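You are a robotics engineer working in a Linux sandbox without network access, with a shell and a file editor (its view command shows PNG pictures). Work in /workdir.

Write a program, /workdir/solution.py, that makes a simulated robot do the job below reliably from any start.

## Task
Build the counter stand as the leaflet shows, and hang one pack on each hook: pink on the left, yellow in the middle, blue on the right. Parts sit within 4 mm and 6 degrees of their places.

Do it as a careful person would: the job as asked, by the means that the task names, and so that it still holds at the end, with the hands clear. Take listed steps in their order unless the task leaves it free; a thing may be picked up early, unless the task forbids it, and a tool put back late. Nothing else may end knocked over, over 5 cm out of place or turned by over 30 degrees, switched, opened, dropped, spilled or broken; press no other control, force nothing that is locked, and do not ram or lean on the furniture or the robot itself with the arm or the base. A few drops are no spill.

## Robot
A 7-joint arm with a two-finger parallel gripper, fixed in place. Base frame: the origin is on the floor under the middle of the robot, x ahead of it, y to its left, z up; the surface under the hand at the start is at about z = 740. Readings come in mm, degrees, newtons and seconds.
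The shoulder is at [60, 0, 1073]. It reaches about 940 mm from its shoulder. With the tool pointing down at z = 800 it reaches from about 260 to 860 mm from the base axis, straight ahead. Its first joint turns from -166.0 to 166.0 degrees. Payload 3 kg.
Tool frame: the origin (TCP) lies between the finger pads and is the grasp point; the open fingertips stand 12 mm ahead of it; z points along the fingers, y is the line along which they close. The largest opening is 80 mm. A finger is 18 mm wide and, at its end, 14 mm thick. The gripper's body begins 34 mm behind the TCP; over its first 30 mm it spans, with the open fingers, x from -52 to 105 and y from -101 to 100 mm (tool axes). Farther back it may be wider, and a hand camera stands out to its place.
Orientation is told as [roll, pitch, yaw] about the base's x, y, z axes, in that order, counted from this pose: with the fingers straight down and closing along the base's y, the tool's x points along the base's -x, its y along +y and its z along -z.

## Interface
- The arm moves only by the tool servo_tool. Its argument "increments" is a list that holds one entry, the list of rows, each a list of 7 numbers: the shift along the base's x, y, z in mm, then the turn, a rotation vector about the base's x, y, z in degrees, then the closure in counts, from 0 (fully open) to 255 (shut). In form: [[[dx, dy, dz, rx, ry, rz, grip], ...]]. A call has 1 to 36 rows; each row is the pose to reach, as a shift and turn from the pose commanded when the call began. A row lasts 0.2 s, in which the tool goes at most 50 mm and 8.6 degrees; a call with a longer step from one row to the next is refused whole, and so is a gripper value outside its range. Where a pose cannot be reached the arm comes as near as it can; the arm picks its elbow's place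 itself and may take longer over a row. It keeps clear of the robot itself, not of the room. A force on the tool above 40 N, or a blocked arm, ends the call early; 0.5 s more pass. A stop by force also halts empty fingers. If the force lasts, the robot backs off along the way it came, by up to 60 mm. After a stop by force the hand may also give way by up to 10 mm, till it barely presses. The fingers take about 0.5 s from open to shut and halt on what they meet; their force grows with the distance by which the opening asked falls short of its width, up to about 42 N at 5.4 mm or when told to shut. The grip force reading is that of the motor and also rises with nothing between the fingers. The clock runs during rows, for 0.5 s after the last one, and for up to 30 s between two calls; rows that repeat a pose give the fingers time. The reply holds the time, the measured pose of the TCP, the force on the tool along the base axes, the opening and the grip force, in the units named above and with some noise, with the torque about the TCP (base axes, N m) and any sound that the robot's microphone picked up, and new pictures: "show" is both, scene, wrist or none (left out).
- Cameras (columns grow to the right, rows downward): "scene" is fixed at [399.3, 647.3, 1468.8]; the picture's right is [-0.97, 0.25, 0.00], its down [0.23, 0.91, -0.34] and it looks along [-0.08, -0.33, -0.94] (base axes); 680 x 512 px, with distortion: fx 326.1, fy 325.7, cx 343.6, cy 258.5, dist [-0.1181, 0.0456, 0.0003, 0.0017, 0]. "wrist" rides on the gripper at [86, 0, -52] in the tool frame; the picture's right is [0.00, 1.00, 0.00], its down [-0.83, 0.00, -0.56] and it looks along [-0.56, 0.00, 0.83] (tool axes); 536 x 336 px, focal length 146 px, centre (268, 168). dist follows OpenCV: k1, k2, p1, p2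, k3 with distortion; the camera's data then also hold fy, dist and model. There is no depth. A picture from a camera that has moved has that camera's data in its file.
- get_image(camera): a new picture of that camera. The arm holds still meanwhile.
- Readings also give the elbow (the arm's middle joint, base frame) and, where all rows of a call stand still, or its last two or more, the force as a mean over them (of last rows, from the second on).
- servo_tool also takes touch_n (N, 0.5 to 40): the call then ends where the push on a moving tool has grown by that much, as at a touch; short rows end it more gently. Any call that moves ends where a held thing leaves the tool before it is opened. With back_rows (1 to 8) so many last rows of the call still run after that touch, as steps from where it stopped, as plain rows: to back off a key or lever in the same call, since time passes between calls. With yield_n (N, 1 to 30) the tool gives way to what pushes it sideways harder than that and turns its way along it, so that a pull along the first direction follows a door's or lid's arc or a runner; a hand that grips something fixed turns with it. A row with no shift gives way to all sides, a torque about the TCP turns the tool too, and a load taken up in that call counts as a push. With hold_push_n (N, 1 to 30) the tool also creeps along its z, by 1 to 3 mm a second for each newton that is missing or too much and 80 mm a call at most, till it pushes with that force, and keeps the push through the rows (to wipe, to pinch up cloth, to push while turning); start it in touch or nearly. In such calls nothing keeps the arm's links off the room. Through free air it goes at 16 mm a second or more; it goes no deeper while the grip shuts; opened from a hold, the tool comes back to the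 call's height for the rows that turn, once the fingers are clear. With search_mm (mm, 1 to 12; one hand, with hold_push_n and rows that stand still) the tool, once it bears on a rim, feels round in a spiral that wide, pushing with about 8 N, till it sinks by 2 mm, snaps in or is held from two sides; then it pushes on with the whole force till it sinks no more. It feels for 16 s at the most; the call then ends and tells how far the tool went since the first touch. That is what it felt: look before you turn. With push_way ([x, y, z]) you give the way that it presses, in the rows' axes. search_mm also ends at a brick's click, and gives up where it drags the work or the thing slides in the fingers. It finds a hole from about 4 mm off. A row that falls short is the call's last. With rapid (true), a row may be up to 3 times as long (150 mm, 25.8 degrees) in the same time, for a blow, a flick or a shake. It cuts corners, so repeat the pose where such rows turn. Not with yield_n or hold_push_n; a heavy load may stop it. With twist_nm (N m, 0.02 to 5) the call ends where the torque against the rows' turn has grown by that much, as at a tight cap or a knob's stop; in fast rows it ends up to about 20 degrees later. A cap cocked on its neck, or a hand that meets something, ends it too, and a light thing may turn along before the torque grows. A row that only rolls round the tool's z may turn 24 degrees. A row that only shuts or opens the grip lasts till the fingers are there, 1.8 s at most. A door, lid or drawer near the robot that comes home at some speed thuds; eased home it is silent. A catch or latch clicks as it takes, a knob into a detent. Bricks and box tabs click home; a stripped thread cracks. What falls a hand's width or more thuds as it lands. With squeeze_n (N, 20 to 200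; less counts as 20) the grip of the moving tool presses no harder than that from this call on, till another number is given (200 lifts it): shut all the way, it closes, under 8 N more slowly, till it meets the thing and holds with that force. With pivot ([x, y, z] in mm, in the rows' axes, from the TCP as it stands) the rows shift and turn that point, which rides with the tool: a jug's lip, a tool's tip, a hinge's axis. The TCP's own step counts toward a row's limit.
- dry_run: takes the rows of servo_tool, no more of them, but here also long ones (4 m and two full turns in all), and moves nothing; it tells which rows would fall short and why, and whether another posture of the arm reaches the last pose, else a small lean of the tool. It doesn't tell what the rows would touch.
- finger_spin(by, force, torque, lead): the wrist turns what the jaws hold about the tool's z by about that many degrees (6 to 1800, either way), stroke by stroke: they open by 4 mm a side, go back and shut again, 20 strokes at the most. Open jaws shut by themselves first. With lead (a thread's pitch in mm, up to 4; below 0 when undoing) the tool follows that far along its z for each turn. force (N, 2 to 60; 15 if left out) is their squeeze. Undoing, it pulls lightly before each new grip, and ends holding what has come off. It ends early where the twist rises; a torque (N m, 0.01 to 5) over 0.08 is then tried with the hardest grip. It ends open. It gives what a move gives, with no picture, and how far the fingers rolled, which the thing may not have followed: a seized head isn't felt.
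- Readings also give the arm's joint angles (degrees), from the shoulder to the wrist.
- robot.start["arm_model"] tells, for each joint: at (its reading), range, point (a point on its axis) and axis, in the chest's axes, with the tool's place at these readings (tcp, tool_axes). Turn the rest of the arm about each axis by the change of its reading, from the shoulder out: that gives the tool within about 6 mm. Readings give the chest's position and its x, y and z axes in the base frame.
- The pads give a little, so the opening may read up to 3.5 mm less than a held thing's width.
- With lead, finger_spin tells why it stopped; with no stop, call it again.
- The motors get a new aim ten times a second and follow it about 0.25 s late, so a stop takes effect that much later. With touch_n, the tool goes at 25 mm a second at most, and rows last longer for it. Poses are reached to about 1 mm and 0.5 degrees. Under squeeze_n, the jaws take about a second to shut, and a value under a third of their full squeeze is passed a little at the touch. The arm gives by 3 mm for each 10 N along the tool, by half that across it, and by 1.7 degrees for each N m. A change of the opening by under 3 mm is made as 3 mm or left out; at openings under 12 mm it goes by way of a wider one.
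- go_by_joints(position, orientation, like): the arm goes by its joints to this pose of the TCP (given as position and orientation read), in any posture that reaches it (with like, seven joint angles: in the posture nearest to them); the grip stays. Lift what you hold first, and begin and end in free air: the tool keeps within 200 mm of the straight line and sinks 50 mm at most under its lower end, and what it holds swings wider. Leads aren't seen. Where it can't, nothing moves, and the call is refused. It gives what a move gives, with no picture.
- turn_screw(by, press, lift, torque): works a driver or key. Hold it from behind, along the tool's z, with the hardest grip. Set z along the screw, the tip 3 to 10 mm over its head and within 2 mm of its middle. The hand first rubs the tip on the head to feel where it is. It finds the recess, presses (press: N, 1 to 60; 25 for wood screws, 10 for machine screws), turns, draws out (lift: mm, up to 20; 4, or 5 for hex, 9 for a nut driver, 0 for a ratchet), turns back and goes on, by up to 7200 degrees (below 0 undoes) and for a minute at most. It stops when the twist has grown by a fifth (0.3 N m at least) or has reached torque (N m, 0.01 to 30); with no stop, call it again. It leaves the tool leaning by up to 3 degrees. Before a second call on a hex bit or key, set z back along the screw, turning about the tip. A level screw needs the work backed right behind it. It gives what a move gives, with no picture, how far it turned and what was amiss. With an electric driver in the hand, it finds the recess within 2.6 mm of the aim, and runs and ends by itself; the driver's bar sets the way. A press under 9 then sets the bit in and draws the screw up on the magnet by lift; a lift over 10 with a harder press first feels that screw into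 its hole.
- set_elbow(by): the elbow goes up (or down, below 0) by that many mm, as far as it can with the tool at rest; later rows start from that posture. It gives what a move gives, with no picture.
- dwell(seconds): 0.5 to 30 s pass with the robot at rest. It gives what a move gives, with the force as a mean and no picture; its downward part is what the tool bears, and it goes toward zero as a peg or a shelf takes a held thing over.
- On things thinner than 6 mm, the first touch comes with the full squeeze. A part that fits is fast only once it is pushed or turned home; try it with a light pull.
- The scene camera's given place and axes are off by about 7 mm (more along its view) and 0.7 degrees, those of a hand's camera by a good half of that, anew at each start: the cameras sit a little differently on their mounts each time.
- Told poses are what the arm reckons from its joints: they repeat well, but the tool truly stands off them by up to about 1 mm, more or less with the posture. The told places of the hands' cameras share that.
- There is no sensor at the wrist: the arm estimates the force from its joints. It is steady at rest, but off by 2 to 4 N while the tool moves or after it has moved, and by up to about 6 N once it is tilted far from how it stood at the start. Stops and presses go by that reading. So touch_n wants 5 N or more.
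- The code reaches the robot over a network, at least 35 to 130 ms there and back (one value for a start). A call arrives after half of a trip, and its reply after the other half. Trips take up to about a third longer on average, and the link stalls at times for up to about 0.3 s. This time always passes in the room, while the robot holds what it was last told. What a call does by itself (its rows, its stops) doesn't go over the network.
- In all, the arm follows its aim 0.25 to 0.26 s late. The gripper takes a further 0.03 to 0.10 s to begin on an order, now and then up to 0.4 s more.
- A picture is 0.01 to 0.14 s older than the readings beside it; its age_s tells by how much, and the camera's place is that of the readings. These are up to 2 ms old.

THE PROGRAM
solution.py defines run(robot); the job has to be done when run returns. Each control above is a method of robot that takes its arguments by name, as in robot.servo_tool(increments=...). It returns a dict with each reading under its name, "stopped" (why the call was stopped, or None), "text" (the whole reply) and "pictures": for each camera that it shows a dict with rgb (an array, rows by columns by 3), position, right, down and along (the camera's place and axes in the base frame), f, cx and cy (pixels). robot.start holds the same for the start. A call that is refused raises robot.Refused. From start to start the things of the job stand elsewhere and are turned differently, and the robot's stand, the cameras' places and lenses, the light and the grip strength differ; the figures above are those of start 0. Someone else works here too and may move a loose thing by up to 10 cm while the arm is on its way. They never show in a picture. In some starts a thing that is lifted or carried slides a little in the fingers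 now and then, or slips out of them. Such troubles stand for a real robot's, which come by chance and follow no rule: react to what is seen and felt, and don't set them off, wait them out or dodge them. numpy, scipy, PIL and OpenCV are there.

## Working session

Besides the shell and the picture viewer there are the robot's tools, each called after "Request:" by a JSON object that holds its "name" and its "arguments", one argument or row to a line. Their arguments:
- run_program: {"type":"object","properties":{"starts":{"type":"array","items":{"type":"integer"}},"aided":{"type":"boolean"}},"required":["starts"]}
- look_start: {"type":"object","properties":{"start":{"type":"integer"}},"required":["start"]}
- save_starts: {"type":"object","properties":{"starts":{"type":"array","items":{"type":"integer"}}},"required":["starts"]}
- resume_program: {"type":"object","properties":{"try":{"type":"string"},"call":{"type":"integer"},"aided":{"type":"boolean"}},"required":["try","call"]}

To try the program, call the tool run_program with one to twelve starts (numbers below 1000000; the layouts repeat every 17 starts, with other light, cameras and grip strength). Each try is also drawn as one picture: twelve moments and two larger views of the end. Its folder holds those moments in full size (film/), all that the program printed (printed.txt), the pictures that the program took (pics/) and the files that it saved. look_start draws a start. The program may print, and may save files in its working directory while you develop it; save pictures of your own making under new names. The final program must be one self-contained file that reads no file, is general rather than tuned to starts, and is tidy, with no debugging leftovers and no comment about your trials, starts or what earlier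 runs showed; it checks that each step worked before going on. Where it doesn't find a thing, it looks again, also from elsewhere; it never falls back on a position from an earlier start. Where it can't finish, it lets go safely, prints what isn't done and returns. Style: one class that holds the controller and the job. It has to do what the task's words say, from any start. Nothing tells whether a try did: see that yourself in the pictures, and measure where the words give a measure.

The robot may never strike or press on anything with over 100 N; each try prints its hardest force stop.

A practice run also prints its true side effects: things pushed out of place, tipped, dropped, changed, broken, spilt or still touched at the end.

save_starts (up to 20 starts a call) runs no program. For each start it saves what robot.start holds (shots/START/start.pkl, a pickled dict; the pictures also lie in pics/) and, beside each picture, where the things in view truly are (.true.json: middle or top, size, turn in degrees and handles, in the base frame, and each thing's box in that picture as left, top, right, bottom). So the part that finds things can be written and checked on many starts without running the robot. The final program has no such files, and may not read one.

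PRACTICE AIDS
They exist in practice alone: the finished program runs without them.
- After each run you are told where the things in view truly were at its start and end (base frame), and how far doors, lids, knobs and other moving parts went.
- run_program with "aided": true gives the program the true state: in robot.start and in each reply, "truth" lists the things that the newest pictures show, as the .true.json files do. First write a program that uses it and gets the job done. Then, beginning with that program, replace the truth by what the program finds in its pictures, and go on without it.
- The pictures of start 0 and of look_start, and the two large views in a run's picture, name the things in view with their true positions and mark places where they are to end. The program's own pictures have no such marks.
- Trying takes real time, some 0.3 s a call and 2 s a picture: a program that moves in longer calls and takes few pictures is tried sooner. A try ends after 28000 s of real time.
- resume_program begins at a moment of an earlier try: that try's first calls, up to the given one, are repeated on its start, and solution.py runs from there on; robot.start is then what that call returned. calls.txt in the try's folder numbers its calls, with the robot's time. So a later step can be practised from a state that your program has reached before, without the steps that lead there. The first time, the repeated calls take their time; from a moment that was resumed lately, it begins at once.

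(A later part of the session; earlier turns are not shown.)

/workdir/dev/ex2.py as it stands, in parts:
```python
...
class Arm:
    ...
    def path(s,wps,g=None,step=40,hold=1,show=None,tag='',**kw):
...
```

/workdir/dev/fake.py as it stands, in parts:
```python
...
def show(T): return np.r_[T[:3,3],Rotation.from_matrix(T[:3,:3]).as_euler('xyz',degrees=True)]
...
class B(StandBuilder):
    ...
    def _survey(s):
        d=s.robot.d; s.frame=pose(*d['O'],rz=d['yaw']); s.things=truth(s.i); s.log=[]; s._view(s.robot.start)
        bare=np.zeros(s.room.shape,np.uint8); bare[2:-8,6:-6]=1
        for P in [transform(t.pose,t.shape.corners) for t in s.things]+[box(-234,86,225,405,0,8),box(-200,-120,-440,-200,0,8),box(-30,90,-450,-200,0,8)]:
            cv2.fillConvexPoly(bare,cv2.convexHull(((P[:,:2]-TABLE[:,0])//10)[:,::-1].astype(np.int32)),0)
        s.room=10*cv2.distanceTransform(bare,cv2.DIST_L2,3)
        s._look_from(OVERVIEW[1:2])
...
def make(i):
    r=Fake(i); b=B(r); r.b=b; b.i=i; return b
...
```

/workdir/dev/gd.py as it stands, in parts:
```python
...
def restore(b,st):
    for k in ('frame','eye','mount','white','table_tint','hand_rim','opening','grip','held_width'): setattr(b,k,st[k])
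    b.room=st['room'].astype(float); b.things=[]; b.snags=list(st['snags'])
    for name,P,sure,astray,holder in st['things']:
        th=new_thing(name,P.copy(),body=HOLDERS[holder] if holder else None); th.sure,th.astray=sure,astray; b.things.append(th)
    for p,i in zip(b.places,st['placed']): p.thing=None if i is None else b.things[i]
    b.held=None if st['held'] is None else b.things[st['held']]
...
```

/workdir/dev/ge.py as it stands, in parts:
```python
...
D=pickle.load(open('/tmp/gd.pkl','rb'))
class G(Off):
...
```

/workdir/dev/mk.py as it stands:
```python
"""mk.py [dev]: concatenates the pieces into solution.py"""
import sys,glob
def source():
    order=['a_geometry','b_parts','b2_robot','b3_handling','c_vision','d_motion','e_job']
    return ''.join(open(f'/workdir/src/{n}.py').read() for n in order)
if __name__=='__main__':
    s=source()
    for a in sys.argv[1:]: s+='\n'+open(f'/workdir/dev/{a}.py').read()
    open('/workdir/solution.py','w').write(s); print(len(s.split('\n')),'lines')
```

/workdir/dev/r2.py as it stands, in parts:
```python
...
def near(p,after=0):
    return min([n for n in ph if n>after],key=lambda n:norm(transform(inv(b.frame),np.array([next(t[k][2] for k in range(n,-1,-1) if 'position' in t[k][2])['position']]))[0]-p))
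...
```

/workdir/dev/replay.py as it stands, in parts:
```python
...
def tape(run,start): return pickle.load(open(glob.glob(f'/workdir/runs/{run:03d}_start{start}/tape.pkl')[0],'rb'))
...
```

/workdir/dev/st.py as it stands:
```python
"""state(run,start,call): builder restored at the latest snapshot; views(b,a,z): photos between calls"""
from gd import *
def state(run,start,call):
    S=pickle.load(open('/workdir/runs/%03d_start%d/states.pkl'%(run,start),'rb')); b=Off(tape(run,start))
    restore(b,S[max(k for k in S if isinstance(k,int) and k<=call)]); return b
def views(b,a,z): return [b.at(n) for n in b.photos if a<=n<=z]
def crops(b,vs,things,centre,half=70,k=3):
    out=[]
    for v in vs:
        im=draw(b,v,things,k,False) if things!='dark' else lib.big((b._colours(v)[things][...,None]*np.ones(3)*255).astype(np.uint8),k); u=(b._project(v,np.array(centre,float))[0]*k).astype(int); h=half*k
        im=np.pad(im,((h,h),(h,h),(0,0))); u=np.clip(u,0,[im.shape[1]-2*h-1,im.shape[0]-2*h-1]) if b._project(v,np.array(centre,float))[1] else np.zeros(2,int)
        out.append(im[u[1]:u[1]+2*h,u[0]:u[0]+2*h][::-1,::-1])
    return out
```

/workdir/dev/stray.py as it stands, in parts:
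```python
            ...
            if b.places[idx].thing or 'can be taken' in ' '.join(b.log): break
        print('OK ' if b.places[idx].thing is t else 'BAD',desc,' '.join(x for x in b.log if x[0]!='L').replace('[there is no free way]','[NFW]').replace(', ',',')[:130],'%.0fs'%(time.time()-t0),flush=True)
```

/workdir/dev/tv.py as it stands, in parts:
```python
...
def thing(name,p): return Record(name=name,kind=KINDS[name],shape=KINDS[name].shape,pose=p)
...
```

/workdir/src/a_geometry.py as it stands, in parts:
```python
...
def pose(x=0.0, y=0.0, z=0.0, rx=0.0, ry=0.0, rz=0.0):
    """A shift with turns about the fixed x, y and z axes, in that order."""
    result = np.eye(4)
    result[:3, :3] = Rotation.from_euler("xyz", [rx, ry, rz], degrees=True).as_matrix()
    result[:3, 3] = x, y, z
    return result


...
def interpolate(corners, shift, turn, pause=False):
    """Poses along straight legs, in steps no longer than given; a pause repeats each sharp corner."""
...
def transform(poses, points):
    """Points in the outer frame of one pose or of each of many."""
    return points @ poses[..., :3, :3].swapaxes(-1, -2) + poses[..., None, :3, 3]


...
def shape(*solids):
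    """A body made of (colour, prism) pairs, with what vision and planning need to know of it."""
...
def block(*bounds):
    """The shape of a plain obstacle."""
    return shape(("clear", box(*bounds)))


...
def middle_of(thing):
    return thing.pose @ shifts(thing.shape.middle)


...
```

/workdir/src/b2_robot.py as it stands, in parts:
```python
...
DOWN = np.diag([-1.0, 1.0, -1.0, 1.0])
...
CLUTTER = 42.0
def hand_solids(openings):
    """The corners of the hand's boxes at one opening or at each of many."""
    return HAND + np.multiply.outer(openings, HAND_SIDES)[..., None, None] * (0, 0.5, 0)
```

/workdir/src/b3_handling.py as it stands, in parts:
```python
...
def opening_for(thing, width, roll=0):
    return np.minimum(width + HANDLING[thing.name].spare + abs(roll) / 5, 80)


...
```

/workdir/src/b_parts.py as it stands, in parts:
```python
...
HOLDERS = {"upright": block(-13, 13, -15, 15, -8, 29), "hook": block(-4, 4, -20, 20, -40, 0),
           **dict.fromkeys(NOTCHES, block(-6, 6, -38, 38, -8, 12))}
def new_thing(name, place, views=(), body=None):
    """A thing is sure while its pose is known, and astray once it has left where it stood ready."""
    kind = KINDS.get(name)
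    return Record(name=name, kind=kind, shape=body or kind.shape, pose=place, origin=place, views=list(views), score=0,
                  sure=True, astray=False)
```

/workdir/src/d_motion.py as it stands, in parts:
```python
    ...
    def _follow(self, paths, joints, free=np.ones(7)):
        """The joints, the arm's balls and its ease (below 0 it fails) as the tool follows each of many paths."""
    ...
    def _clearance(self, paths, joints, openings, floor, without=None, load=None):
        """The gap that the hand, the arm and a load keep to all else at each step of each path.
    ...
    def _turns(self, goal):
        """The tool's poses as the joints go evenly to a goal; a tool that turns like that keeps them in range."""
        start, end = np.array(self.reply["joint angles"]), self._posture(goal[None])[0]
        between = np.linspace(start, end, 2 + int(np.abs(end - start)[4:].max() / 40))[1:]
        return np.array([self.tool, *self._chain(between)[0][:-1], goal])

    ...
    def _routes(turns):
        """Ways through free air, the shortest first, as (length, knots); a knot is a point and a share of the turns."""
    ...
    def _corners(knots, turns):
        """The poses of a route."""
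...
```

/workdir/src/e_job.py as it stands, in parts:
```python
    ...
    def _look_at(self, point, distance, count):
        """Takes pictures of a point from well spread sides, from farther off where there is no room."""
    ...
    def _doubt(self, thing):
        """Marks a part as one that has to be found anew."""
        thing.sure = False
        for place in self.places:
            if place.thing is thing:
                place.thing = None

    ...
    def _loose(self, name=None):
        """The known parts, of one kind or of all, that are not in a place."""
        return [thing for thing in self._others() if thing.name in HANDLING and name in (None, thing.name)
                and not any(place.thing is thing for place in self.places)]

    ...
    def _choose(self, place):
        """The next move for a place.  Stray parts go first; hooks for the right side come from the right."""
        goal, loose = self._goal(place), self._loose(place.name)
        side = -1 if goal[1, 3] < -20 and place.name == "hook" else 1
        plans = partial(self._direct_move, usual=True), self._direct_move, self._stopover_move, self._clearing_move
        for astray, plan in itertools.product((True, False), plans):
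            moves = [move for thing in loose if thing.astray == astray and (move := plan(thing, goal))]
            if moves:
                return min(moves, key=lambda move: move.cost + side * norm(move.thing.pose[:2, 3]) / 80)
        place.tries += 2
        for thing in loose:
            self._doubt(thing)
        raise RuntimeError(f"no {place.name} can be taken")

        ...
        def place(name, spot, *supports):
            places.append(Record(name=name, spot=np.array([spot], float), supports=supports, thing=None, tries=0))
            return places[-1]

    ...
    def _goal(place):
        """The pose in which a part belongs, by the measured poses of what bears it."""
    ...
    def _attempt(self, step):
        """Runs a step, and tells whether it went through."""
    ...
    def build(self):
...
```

View /workdir/v/a.png

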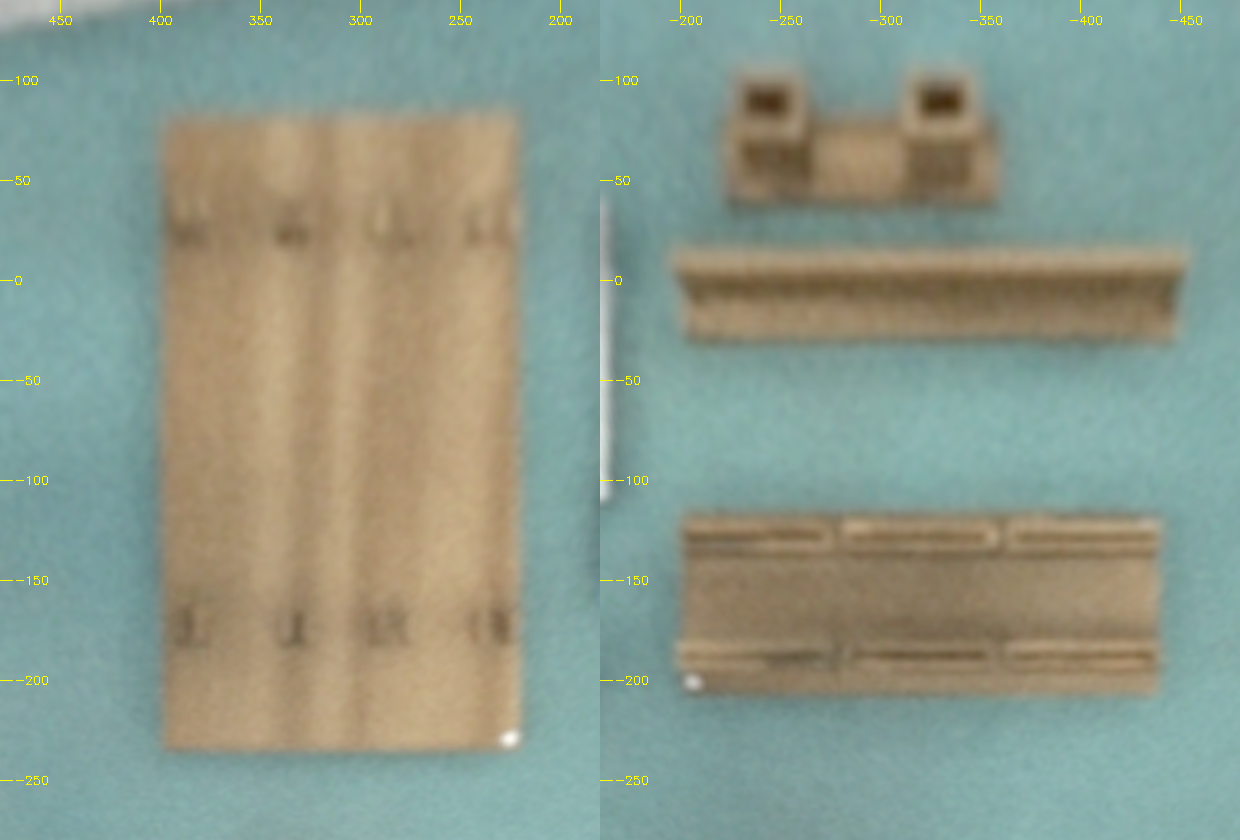

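```bash
which gcc cc g++ clang; python3 -c "import numba" 2>&1 | tail -1; cd /workdir/dev; sed -n 8,30p fake.py | cut -c200-400; cat > phys.py <<'E'
"""a crude rigid-body drop onto boxes"""
import numpy as np
from scipy.spatial.transform import Rotation
def boxes_of(things):
    C=[];H=[];R=[];P=[]
    for t in things:
        for c,h in zip(t.shape.centres,t.shape.halves):
            C.append(t.pose[:3,:3]@c+t.pose[:3,3]);H.append(h);R.append(t.pose[:3,:3])
        P.append(np.vstack([t.shape.points,t.shape.corners])@t.pose[:3,:3].T+t.pose[:3,3])
    return np.array(C),np.array(H),np.array(R),np.vstack(P)
def pen(pts,C,H,R):
    L=np.einsum('pbi,bij->pbj',pts[:,None]-C,R); D=H-np.abs(L); d=D.min(2); i,j=np.nonzero(d>0)
    if not len(i): return i,np.zeros((0,3)),np.zeros(0)
    k=D[i,j].argmin(1); return i,R[j,:,k]*np.sign(L[i,j,k])[:,None],d[i,j]
def cross(a,b): return np.stack([a[...,1]*b[...,2]-a[...,2]*b[...,1],a[...,2]*b[...,0]-a[...,0]*b[...,2],a[...,0]*b[...,1]-a[...,1]*b[...,0]],-1)
def drop(thing,statics,v=(0,0,0),w=(0,0,0),T=1.2,bounce=0.25):
    s=thing.shape; vol=s.halves.prod(1)*np.array([0.15 if c=='clear' else 1 for c,_ in s.solids]); vol=vol/vol.sum(); com=vol@s.centres
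    I=sum(m*(np.diag((h**2).sum()-h**2)/3+((c-com)@(c-com))*np.eye(3)-np.outer(c-com,c-com)) for m,c,h in zip(vol,s.centres,s.halves)); I=I+np.eye(3)*20; Ii=np.linalg.inv(I)
    pts=np.unique(np.vstack([s.points[::2],s.corners]).round(1),axis=0)-com; rad=np.linalg.norm(pts,axis=1).max()
    C,H,R,P=boxes_of(statics); C=np.vstack([C,[20,40,-50]]); H=np.vstack([H,[310,650,50]]); R=np.concatenate([R,np.eye(3)[None]])
    Q=thing.pose[:3,:3].copy(); p=thing.pose[:3,3]+Q@com; v=np.array(v,float); w=np.array(w,float); t=0; still=0; Eb=np.tile(np.eye(3),(len(s.centres),1,1))
    while t<T and p[2]>-80:
        W=pts@Q.T+p; sp=np.linalg.norm(v)+np.linalg.norm(w)*rad; dt=min(0.002,0.8/(sp+1e-9)); m=sp*dt*10+1.5
        L=np.einsum('pbi,bij->pbj',W[:,None]-C,R); near=(np.abs(L)-H).max(2)<m; nb=near.any(0); npt=near.any(1)
        Ls=(P-p)@Q+com; Ps=P[np.abs(Ls-s.middle).__lt__(s.size/2+m).all(1)]
        if len(Ps): Ps=Ps[((np.abs(((Ps-p)@Q+com)[:,None]-s.centres)-s.halves).max(2)<m).any(1)]
        a,c,h,r=pts[npt],C[nb],H[nb],R[nb]
        for _ in range(10):
            v[2]-=9810*dt
            if len(a) or len(Ps):
                A=a@Q.T; i,n,d=pen(A+p,c,h,r); X=A[i]
                if len(Ps):
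                    i,n2,d2=pen((Ps-p)@Q+com,s.centres,s.halves,Eb); X=np.vstack([X,Ps[i]-p]); n=np.vstack([n,-n2@Q.T]); d=np.r_[d,d2]
                if len(d):
                    if len(d)>24: k=np.random.permutation(len(d))[:24]; X,n,d=X[k],n[k],d[k]
                    Iw=Q@Ii@Q.T; t1=cross(n,np.array([.36,.48,.8])); t1/=np.linalg.norm(t1,axis=1)[:,None]; D=np.stack([n,t1,cross(n,t1)],1)
                    J=np.concatenate([D,cross(X[:,None],D)],2).reshape(-1,6); MJ=np.c_[J[:,:3],J[:,3:]@Iw]; G=J@MJ.T; u=J@np.r_[v,w]
                    goal=np.zeros((len(d),3)); goal[:,0]=np.maximum(np.where(u[::3]<-250,-bounce*u[::3],0),np.minimum((d-0.15)*0.2/dt,60)); rhs=goal.ravel()-u
                    st=1/np.abs(G).sum(1); lam=np.zeros(len(u)); y=lam
                    for it in range(30):
                        z=(y+st*(rhs-G@y)).reshape(-1,3); z[:,0]=np.maximum(z[:,0],0); z[:,1:]=np.clip(z[:,1:],-0.5*z[:,:1],0.5*z[:,:1]); z=z.ravel()
                        y=z+it/(it+3)*(z-lam); lam=z
                    dv=lam@MJ; v+=dv[:3]; w+=dv[3:]
            p=p+v*dt; Q=Rotation.from_rotvec(w*dt).as_matrix()@Q; t+=dt
        still=still+1 if np.linalg.norm(v)+np.linalg.norm(w)*rad<14 else 0
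        if still>3: break
    out=np.eye(4); out[:3,:3]=Q; out[:3,3]=p-Q@com; return out
E
cat > mc.py <<'E'
"""mc.py make N SEED: drops along the nominal carries -> /tmp/drops_SEED.pkl"""
from fake import *
import phys, warnings; warnings.simplefilter('ignore')
def clutter():
    B=[(-234,84,222,400,0,8),(-207,-116,-440,-200,0,8),(-30,10,-448,-200,0,8),(38,88,-360,-222,0,8)]
    B+=[(x-9,x+9,y+s*g-2,y+s*g+2,8,20) for x in(-172,24) for y,g in((240,6.5),(287,6.5),(335,4),(385,4)) for s in(1,-1)]
    return [new_thing('clutter',np.eye(4),body=block(*b)) for b in B]
CL=clutter()
def snap(b): return dict(things=[(t.name,t.pose.copy(),next((n for n in HOLDERS if HOLDERS[n] is t.shape),None),t.astray) for t in b.things],placed=[next((k for k,t in enumerate(b.things) if t is p.thing),None) for p in b.places],held=next(k for k,t in enumerate(b.things) if t is b.held),reply=b.reply)
def load(i,st):
    b=make(i); b._survey(); b.things=[]
    for n,P,h,a in st['things']: b.things.append(new_thing(n,P.copy(),body=HOLDERS[h] if h else None)); b.things[-1].astray=a
    for p,k in zip(b.places,st['placed']): p.thing=None if k is None else b.things[k]
    b.reply=b.robot.r=st['reply']; return b,b.things[st['held']]
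def carries(i):
    b=make(i); out=[]; servo=b._servo
    def spy(poses,**o):
        held=b.held; T0=b.tool; servo(poses,**o)
        if held and len(poses)>3 and (not out or out[-1][0] is not held or 'touch_n' not in o):
            if not out or out[-1][0] is not held: out.append((held,[]))
            st=snap(b); prev=T0
            for T in poses: out[-1][1].append((st,T@b.grip,(T-prev)[:3,3]*(1 if 'touch_n' in o else 5),2 if 'touch_n' in o else 1)); prev=T
    b._servo=spy; b.build(); return [c for _,c in out]
if __name__=='__main__':
    rng=np.random.default_rng(int(sys.argv[2])); out=[]
    for i in rng.choice([0,1,3,4,7,10,5,2,12,15],int(sys.argv[1]),replace=False):
        for c in carries(int(i)):
            for _ in range(2):
                w=np.array([x[3] for x in c],float); st,P,v,_=c[rng.choice(len(c),p=w/w.sum())]
                b,t=load(int(i),st); t.pose=P; t0=time.time()
                E=phys.drop(t,[x for x in b.things if x is not t]+CL,v+rng.normal(0,25,3),rng.normal(0,1.5,3)*(1 if t.shape.size.max()<100 else 0.3))
                out.append((int(i),st,P,E)); print(i,t.name,show(P)[:3].round(),show(E).round(),'%.1fs'%(time.time()-t0),flush=True)
        pickle.dump(out,open('/tmp/drops_%s.pkl'%sys.argv[2],'wb'))
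E
OMP_NUM_THREADS=1 timeout 500 python3 mc.py 1 1
```

```text
ModuleNotFoundError: No module named 'numba'






[None])[0].tolist(),'stopped':None})
















The stand is built and the packs hang on their hooks.
7 upright [ -0. 140.  72.] [  3. 167.  21. -27.  74.  90.] 1.2s
7 upright [  59. -222.   72.] [  73. -193.    8.  -93.   90.   -3.] 1.0s
7 upright [  65. -330.   53.] [  65. -331.   37.   -0.   -0.   -0.] 0.1s
7 upright [  65. -330.   60.] [  68. -335.   37.    0.    0.    0.] 0.5s
7 strip [-99.   0.  56.] [ -93.    4.   26. -178.   73.  180.] 0.3s
7 strip [-95. 332.  16.] [-95. 331.   8.   0.  -1.  96.] 0.1s
7 bar [-75. 235.  61.] [-77. 234.  24.  -1.  90.  91.] 0.5s
7 bar [-220.   61.  255.] [-218.   34.   -0.    0.   -0.   17.] 0.3s
7 hook [-54. -85. 219.] [ -18. -183.   17.  -79.  -10.   12.] 0.4s
7 hook [-94. -85. 263.] [ 50. -58.  17. -60.  -5. 116.] 0.5s
7 hook [-139. -345.  164.] [-150. -343.   89.   45.   34.   21.] 0.1s
7 hook [-165.   85.  165.] [-126.   87.   22. -150.   27. -170.] 0.2s
7 hook [ -10. -265.   54.] [ -11. -257.   45.  -36.   -3.   -1.] 0.1s
7 hook [ -24. -265.  124.] [ -70. -243.    9.  -90.   -4.   54.] 0.3s
7 blue [-165. -137.   95.] [-140. -127.   12.   66.   70.   14.] 0.3s
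7 blue [-177. -240.   82.] [-175. -247.   15.   14.  -19.   24.] 0.2s
7 pink [-165.   56.   95.] [-154.   60.   14.   45.   55.   -0.] 0.3s
7 pink [-165. -175.   95.] [-153. -155.    2.    2.   67.   -0.] 0.2s
7 yellow [-131. -240.   38.] [-128. -247.   27.  109.   79.  107.] 0.5s
7 yellow [-165.    0.   95.] [-184.   15.    7. -174.  -90.  171.] 0.3s
7 bar [-75. 288. 238.] [ -69.  234.   28. -176.   67.  -94.] 1.3s
7 bar [-75. 288. 298.] [-77. 223.  18.  79.  86. 156.] 1.0s
7 hook [ -24. -425.  125.] [ -45. -417.    9.  -90.   -0.  -20.] 0.2s
7 hook [ -89. -425.  240.] [ -76. -435.   20.  180.   -7. -102.] 0.3s
7 hook [ -24. -385.  125.] [ -62. -410.    9.   90.    3.    2.] 0.2s
7 hook [-14.  85. 287.] [-198.   33.   20. -179.  -30.   84.] 0.6s
7 hook [ -10. -225.   91.] [  -6. -226.   58.    1.   -7.  -19.] 0.1s
7 hook [-115.  -84.  287.] [-126.  -15.    9.   90.   -0.    3.] 0.4s
7 blue [-148. -320.  154.] [-130. -307.   23. -175.   77.  177.] 0.2s
7 blue [-131. -320.   53.] [-132. -311.   21.   -6.  -84.   -0.] 0.2s
7 pink [-165. -343.  178.] [-189. -314.   23.  174.  -77.  180.] 0.2s
7 pink [-107.   85.  178.] [ -59.  133.   39. -109.   50.  -53.] 0.3s
7 yellow [-189. -400.   15.] [-195. -400.   10. -177.  -87.  177.] 0.3s
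7 yellow [-165.  -86.  178.] [-213.  -25.    7.   41.  -90.  -37.] 0.2s
7 header [-75. 385.  22.] [ -74.  397.   22. -180.   72.  -86.] 0.5s
7 header [-70. 358. 321.] [-73. 330.  21. 161. -90. -85.] 0.4swhich: no gcc in (/usr/local/sbin:/usr/local/bin:/usr/sbin:/usr/bin:/sbin:/bin)
which: no cc in (/usr/local/sbin:/usr/local/bin:/usr/sbin:/usr/bin:/sbin:/bin)
which: no g++ in (/usr/local/sbin:/usr/local/bin:/usr/sbin:/usr/bin:/sbin:/bin)
which: no clang in (/usr/local/sbin:/usr/local/bin:/usr/sbin:/usr/bin:/sbin:/bin)
```

```bash
cd /workdir/dev; cat > mce.py <<'E'
"""mce.py SEED FROM TO [kinds]: the planner on simulated drops"""
from mc import *
def hits(b,tool,opening,things):
    S=hand_solids(opening); pts=np.vstack([transform(tool,np.vstack([s,(s[:,None]+s[None]).reshape(-1,3)/2])) for s in S[:7]])
    return any(((np.abs(transform(inv(o.pose),pts)[:,None]-o.shape.centres)-o.shape.halves).max(2)<-1).any() for o in things)
class M(B):
    def settle(s,t): t.pose=phys.drop(t,[x for x in s.things if x is not t]+CL)
    def _locate(s,t):
        n=len(s._look_at(middle_of(t)[:3,3],150+t.shape.size.max()/6,4)); t.sure=t.astray=True
        if n<2: s.log.append('BLIND')
    def _set_down(s,stop):
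        t=s.held; super()._set_down(stop)
        if stop[2,3]<200: s.settle(t)
    def _take(s,o):
        tool=o.thing.pose@pose(rz=o.flip)@o.grasp.pose@pose(rx=o.roll)
        if o.thing.astray and hits(s,tool,opening_for(o.thing,o.grasp.width,o.roll),CL):
            s.snags.append(tool); s._doubt(o.thing); raise RuntimeError('met')
        super()._take(o)
    def _drag(s,o):
        t=o.thing; s.robot.width=0; s.log.append('DRAG%s'%o.shift[:2].round().astype(int).tolist()); P=t.pose; super()._drag(o); t.pose=P
        for k in range(10):
            t.pose=pose(*o.shift/10)@t.pose; P=t.pose; s.settle(t)
            if norm(t.pose[:2,3]-P[:2,3])>4 and k<9: s.log.append('stuck'); break
    def _choose(s,place):
        m=super()._choose(place)
        if not m.thing.astray and getattr(m,'stop',0) is None:
            m.thing.pose=s._goal(place); place.thing=m.thing; raise Skip()
        return m
    def _measure_posts(s,p): pass
class Skip(Exception): pass
def case(d):
    i,st,P,E=d; b,t=load(i,st); b.__class__=M; t.pose=E; b.opening=0.; b.reply['opening']=0.; t.sure=False; return b,t
def play(b,t):
    for _ in range(45):
        try: b._attempt(b._advance)
        except Skip: continue
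        if not any(x.astray for x in b._loose()) and all(x.sure for x in b.things): return True
        if b.inspected or ' '.join(b.log).count('can be taken')>=2 or len(b.log)>40: return False
if __name__=='__main__':
    D=pickle.load(open('/tmp/drops_%s.pkl'%sys.argv[1],'rb')); only=[a for a in sys.argv[4:] if not a.isdigit()]; ids=[int(a) for a in sys.argv[4:] if a.isdigit()]
    for k in ids or range(int(sys.argv[2]),min(int(sys.argv[3]),len(D))):
        b,t=case(D[k]); t0=time.time(); m=middle_of(t)[:3,3]; up=int(np.abs(t.pose[2,:3]).argmax()); n=sum(p.thing is not None for p in b.places)
        if only and t.name not in only or t.name=='upright' and m[2]>150: continue
        desc='%d %s#%d L%d %s %s%s%.0f'%(k,t.name,n,D[k][0],m.round().astype(int).tolist(),'-+'[int(t.pose[2,up]>0)],'xyz'[up],np.degrees(np.arccos(min(abs(t.pose[2,up]),1))))
        if m[2]<-20: print('OFF',desc); continue
        ok=play(b,t)
        print('OK ' if ok else 'BAD',(desc+' '+' '.join(b.log)).replace('[there is no free way]','[NFW]').replace(', ',',').replace(' can be taken','')[:170],'%.0fs'%(time.time()-t0),flush=True)
E
export OMP_NUM_THREADS=1; (python3 mc.py 6 2 > /tmp/mk2.txt; python3 mce.py 2 0 216 > /tmp/base2.txt 2>&1 ) > /dev/null 2>&1 &
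cd /workdir/dev; OMP_NUM_THREADS=1 timeout 560 python3 mce.py 1 0 36
```

```text
Traceback (most recent call last):
  File "/workdir/dev/mce.py", line 46, in <module>
    ok=play(b,t)
  File "/workdir/dev/mce.py", line 35, in play
    try: b._attempt(b._advance)
         ~~~~~~~~~~^^^^^^^^^^^^
  File "/workdir/dev/fake.py", line 60, in _attempt
    ok=super()._attempt(step)
  File "<string>", line 1651, in _attempt
  File "<string>", line 1624, in _advance
  File "<string>", line 1313, in _take_stock
  File "/workdir/dev/mce.py", line 9, in _locate
    n=len(s._look_at(middle_of(t)[:3,3],150+t.shape.size.max()/6,4)); t.sure=t.astray=True
          ~~~~~~~~~~^^^^^^^^^^^^^^^^^^^^^^^^^^^^^^^^^^^^^^^^^^^^^^^
  File "<string>", line 1184, in _look_at
  File "<string>", line 1167, in _look_from
  File "<string>", line 1150, in _travel
  File "<string>", line 1124, in _run
  File "<string>", line 1108, in _servo
  File "/workdir/dev/fake.py", line 25, in servo_tool
    elif o==0: o=s.width
                 ^^^^^^^
AttributeError: 'Fake' object has no attribute 'width'
```

```bash
cd /workdir/dev; sed -i 's/b.opening=0.; b.reply/b.robot.width=0.; b.opening=0.; b.reply/' mce.py; OMP_NUM_THREADS=1 timeout 560 python3 mce.py 1 0 36
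```

```text
OK  0 upright#0 L7 [-62,286,62] -x16 up:24(t54) 1s
BAD 1 upright#0 L7 [73,-51,14] -x0 [no upright] [no upright] 7s
BAD 4 strip#2 L7 [-76,3,20] -x17 [no strip] [no strip] 18s
OK  5 strip#2 L7 [-95,331,25] +z1 st:3(t1) 1s
OK  6 bar#3 L7 [-77,245,24] -x0 ba:24(t45) 4s
OK  7 bar#3 L7 [-218,34,11] +z0 ba:3(t0) 2s
OK  8 hook#4 L7 [-44,-188,13] -y15 ho:3 ->[-210,10,17] ho:1(t6) ho:38(t34) ->[-3,140,306] ho:10(t45) 23s
BAD 9 hook#4 L7 [62,-82,15] -y30 [no hook] NOWAY NOWAY NOWAY NOWAY NOWAY NOWAY NOWAY NOWAY NOWAY NOWAY BLIND [no hook] 21s
OK  10 hook#5 L7 [-170,-352,104] +y54 ho:35(t56) ->[-208,7,7] ho:16(t68) 9s
BAD 11 hook#5 L7 [-103,91,33] -z39 [no hook] NOWAY NOWAY NOWAY NOWAY NOWAY NOWAY NOWAY NOWAY NOWAY NOWAY NOWAY NOWAY [no hook] 18s
OK  12 hook#6 L7 [-37,-257,44] +z36 ho:46(t32) ->[-210,10,9] ho:19(t22) 17s
OK  13 hook#6 L7 [-86,-264,7] -y4 bl:6 ->[37,-140,306] ho:27(t4) ->[-2,143,306] ho:8(t22) bl:9(t90) 16s
BAD 14 blue#7 L7 [-113,-163,19] -x20 [no blue] [no blue] 12s
OK  15 blue#7 L7 [-183,-262,57] +z23 bl:9(t23) 2s
OK  16 pink#8 L7 [-128,28,33] -x35 pi:26(t25s) ->[18,108,306] pi:9(t90) 7s
OK  17 pink#8 L7 [-111,-157,20] -x23 ye:6 ->[37,-140,306] pi:34(t45s) ->[32,158,306] pi:9(t90) ye:9(t90) 17s
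OK  18 yellow#9 L7 [-83,-248,24] -x11 ye:21(t4s) ->[19,-108,306] ye:9(t90) 7s
OK  19 yellow#9 L7 [-229,17,7] +x0 ye:22(t0s) ->[0,103,306] ye:9(t90) 6s
OK  20 bar#10 L7 [-67,244,24] -x23 ba:10(t23) 5s
OK  21 bar#10 L7 [-75,234,18] -x4 ba:8(t26) 4s
OK  22 hook#11 L7 [-70,-407,9] -y0 pi:6 ->[37,-140,306] ho:28(t0) ->[-2,143,306] ho:8(t22) pi:9(t90) 18s
OK  23 hook#11 L7 [-70,-410,16] -z7 pi:6 ->[37,-140,306] ho:27(t7) ->[0,143,306] ho:8(t22) pi:9(t90) 18s
OK  24 hook#12 L7 [-89,-412,11] +y3 ho:27(t25) ->[-210,10,9] ho:12(t45) 10s
OK  25 hook#12 L7 [-200,11,6] -z30 ho:30(t30) ->[-2,-143,306] ho:8(t68) 6s
OK  26 hook#13 L7 [-31,-217,55] +z7 ho:4(t37) NOWAY NOWAY [NFW] ->[-210,10,17] ho:1(t0) 8s
OK  27 hook#13 L7 [-153,-18,9] +y0 ho:21(t0) ->[1,137,306] ho:6(t90) 6s
OK  28 blue#14 L7 [-86,-314,12] -x13 bl:9(t13s) 2s
OK  29 blue#14 L7 [-177,-306,26] +x6 bl:14(t16s) 2s
OK  30 pink#15 L7 [-233,-309,12] +x13 pi:22(t13s) ->[37,-140,306] pi:9(t90) 6s
BAD 31 pink#15 L7 [-31,168,30] -x40 [no pink] [no pink] 9s
OK  32 yellow#16 L7 [-240,-400,7] +x3 ye:29(t48s) 3s
OK  33 yellow#16 L7 [-258,-28,7] +x0 ye:29(t45s) 5s
BAD 34 header#17 L7 [-76,429,12] -x18 [met] [met] [met] [met] [met] [met] [met] [met] [met] [met] 40s
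OK  35 header#17 L7 [-81,297,21] +x0 he:14(t0s) ->[30,-122,300] he:2(t90) 6s
```

```bash
cd /workdir/dev; cat > why.py <<'E'
from mce import *
def blame(b,path,load=None,floor=CLUTTER):
    """who limits the clearance along a path"""
    op=max(b.opening,b.reply['opening']); g=b._clearance([path],b.reply['joint angles'],op,floor,load=load)[0]; k=g.argmin(); things=b.things; out=[]
    q,_,e=b._follow(path[None],np.array([b.reply['joint angles']]))
    for t in things:
        b.things=[t]; x=b._clearance([path],b.reply['joint angles'],op,floor,load=load)[0]
        if x[k]<g[k]+0.5 and e[0,k]>g[k]+0.5: out.append(t.name)
    b.things=things
    return 'start %.0f end %.0f min %.0f at %s ease %.0f q %s %s'%(g[0],g[-1],g[k],show(path[k]@DOWN).round(),e[0,k],q[0,k].round(),out[:3])
def explain(b,goal):
    turns=b._turns(goal); R=b._routes(turns); P=[interpolate(b._corners(k,turns),20,7) for _,k in R]
    G=b._clearance(P,b.reply['joint angles'],max(b.opening,b.reply['opening']),CLUTTER,load=b.held); k=G.min(1).argmax()
    print('NOWAY',show(b.tool@DOWN).round(),show(goal@DOWN).round(),np.round(b.reply['joint angles']),'\n    ',blame(b,P[k],b.held))
E
./py <<'E'
from why import *
D=pickle.load(open('/tmp/drops_1.pkl','rb'))
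class X(M):
    n=0
    def _plan(s,g):
        c=super()._plan(g)
        if c is None and s.n<4: s.n+=1; explain(s,g)
        return c
for k in (9,11,26):
    b,t=case(D[k]); b.__class__=X; print(k); play(b,t)
from st import state,Off
import st
for run,start in((16,15),(16,0)):
    S=pickle.load(open('/workdir/runs/%03d_start%d/states.pkl'%(run,start),'rb')); ks=[k for k in S if isinstance(k,str)]
    b=Off(st.tape(run,start))
    for k in ks[:2]:
        st.restore(b,S[k]); n=int(k[5:]); b.reply=next(b.t[j][2] for j in range(n-1,-1,-1) if 'position' in b.t[j][2]); explain(b,S[k]['goal'])
E
```

```text
9
NOWAY [ 62. -52. 116.   0.   0.  90.] [-170. -330.  345.    0.    0.    0.] [ 36.  44.   0.  85.   0.  51. -99.] 
     start -29 end 20 min -29 at [ 62. -52. 116.   0.   0.  90.] ease 25 q [ 36.  44.   0.  85.   0.  51. -99.] ['bar']
NOWAY [ 62. -52. 116.   0.   0.  90.] [-150.    0.  400.    0.    0.    0.] [ 36.  44.   0.  85.   0.  51. -99.] 
     start -29 end 20 min -29 at [ 62. -52. 116.   0.   0.  90.] ease 25 q [ 36.  44.   0.  85.   0.  51. -99.] ['bar']
NOWAY [ 62. -52. 116.   0.   0.  90.] [-150. -110.  345.    0.    0.  -40.] [ 36.  44.   0.  85.   0.  51. -99.] 
     start -29 end 20 min -29 at [ 62. -52. 116.   0.   0.  90.] ease 25 q [ 36.  44.   0.  85.   0.  51. -99.] ['bar']
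NOWAY [ 62. -52. 116.   0.   0.  90.] [-150.    0.  400.    0.    0.    0.] [ 36.  44.   0.  85.   0.  51. -99.] 
     start -29 end 20 min -29 at [ 62. -52. 116.   0.   0.  90.] ease 25 q [ 36.  44.   0.  85.   0.  51. -99.] ['bar']
11
NOWAY [-103.   60.  134.    0.    0.  -90.] [-150.  390.  345.    0.    0.    0.] [ 63.  18. -18. 128.   9.  35.  84.] 
     start -12 end 20 min -15 at [-103.   60.  153.    0.    0.  -90.] ease 23 q [ 64.  16. -19. 128.   8.  37.  85.] ['hook', 'bar']
NOWAY [-103.   60.  134.    0.    0.  -90.] [-150.    0.  400.    0.    0.    0.] [ 63.  18. -18. 128.   9.  35.  84.] 
     start -12 end 20 min -15 at [-103.   60.  152.    0.    0.  -90.] ease 23 q [ 64.  16. -19. 128.   8.  37.  84.] ['hook', 'bar']
NOWAY [-103.   60.  134.    0.    0.  -90.] [-130.  130.  345.    0.    0.   40.] [ 63.  18. -18. 128.   9.  35.  84.] 
     start -12 end 20 min -15 at [-103.   60.  153.    0.    0.  -90.] ease 23 q [ 64.  16. -19. 128.   8.  37.  85.] ['hook', 'bar']
NOWAY [-103.   60.  134.    0.    0.  -90.] [-150.    0.  400.    0.    0.    0.] [ 63.  18. -18. 128.   9.  35.  84.] 
     start -12 end 20 min -15 at [-103.   60.  152.    0.    0.  -90.] ease 23 q [ 64.  16. -19. 128.   8.  37.  84.] ['hook', 'bar']
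26
NOWAY [  -7. -225.  124.    9.   36. -103.] [-14.   0. 301.   0.  36. -90.] [ 23.  45. -13.  86.  53.  65.  45.] 
     start 9 end 20 min 4 at [  -7. -225.  143.    9.   36. -103.] ease 23 q [ 23.  43. -13.  87.  52.  66.  46.] ['bar']
NOWAY [  -7. -225.  124.    9.   36. -103.] [-150.    0.  400.    0.    0.    0.] [ 23.  45. -13.  86.  53.  65.  45.] 
     start 9 end 20 min 4 at [  -7. -225.  143.    9.   36. -103.] ease 23 q [ 23.  43. -13.  87.  52.  66.  46.] ['bar']
NOWAY [-103. -193.  130.    0.   -0. -120.] [-150.    0.  400.    0.    0.    0.] [ 37.  30. -22. 111.  16.  42.  81.] 
     start 19 end 20 min -17 at [-110. -193.  169.    0.    1. -107.] ease 24 q [ 35.  24. -20. 112.  13.  46.  69.] ['header']
NOWAY [ -68. -254.  147.    0.   20. -150.] [-150.    0.  400.    0.    0.    0.] [ 29.  35. -21. 101.  44.  45.  85.] 
     start 20 end 20 min -12 at [ -98. -254.  206.    0.   20. -150.] ease 22 q [ 31.  26. -24. 107.  40.  48.  87.] ['header']
NOWAY [  4.  58. 321.   3. -11.  98.] [-150.    0.  400.    0.    0.    0.] [  40.   13.    8.  103.   10.   69. -101.] 
     start 3 end 20 min -6 at [ -4.  58. 470.   4. -10.  92.] ease 24 q [ 40.   9.   7.  86.   9.  88. -91.] ['hook']
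```

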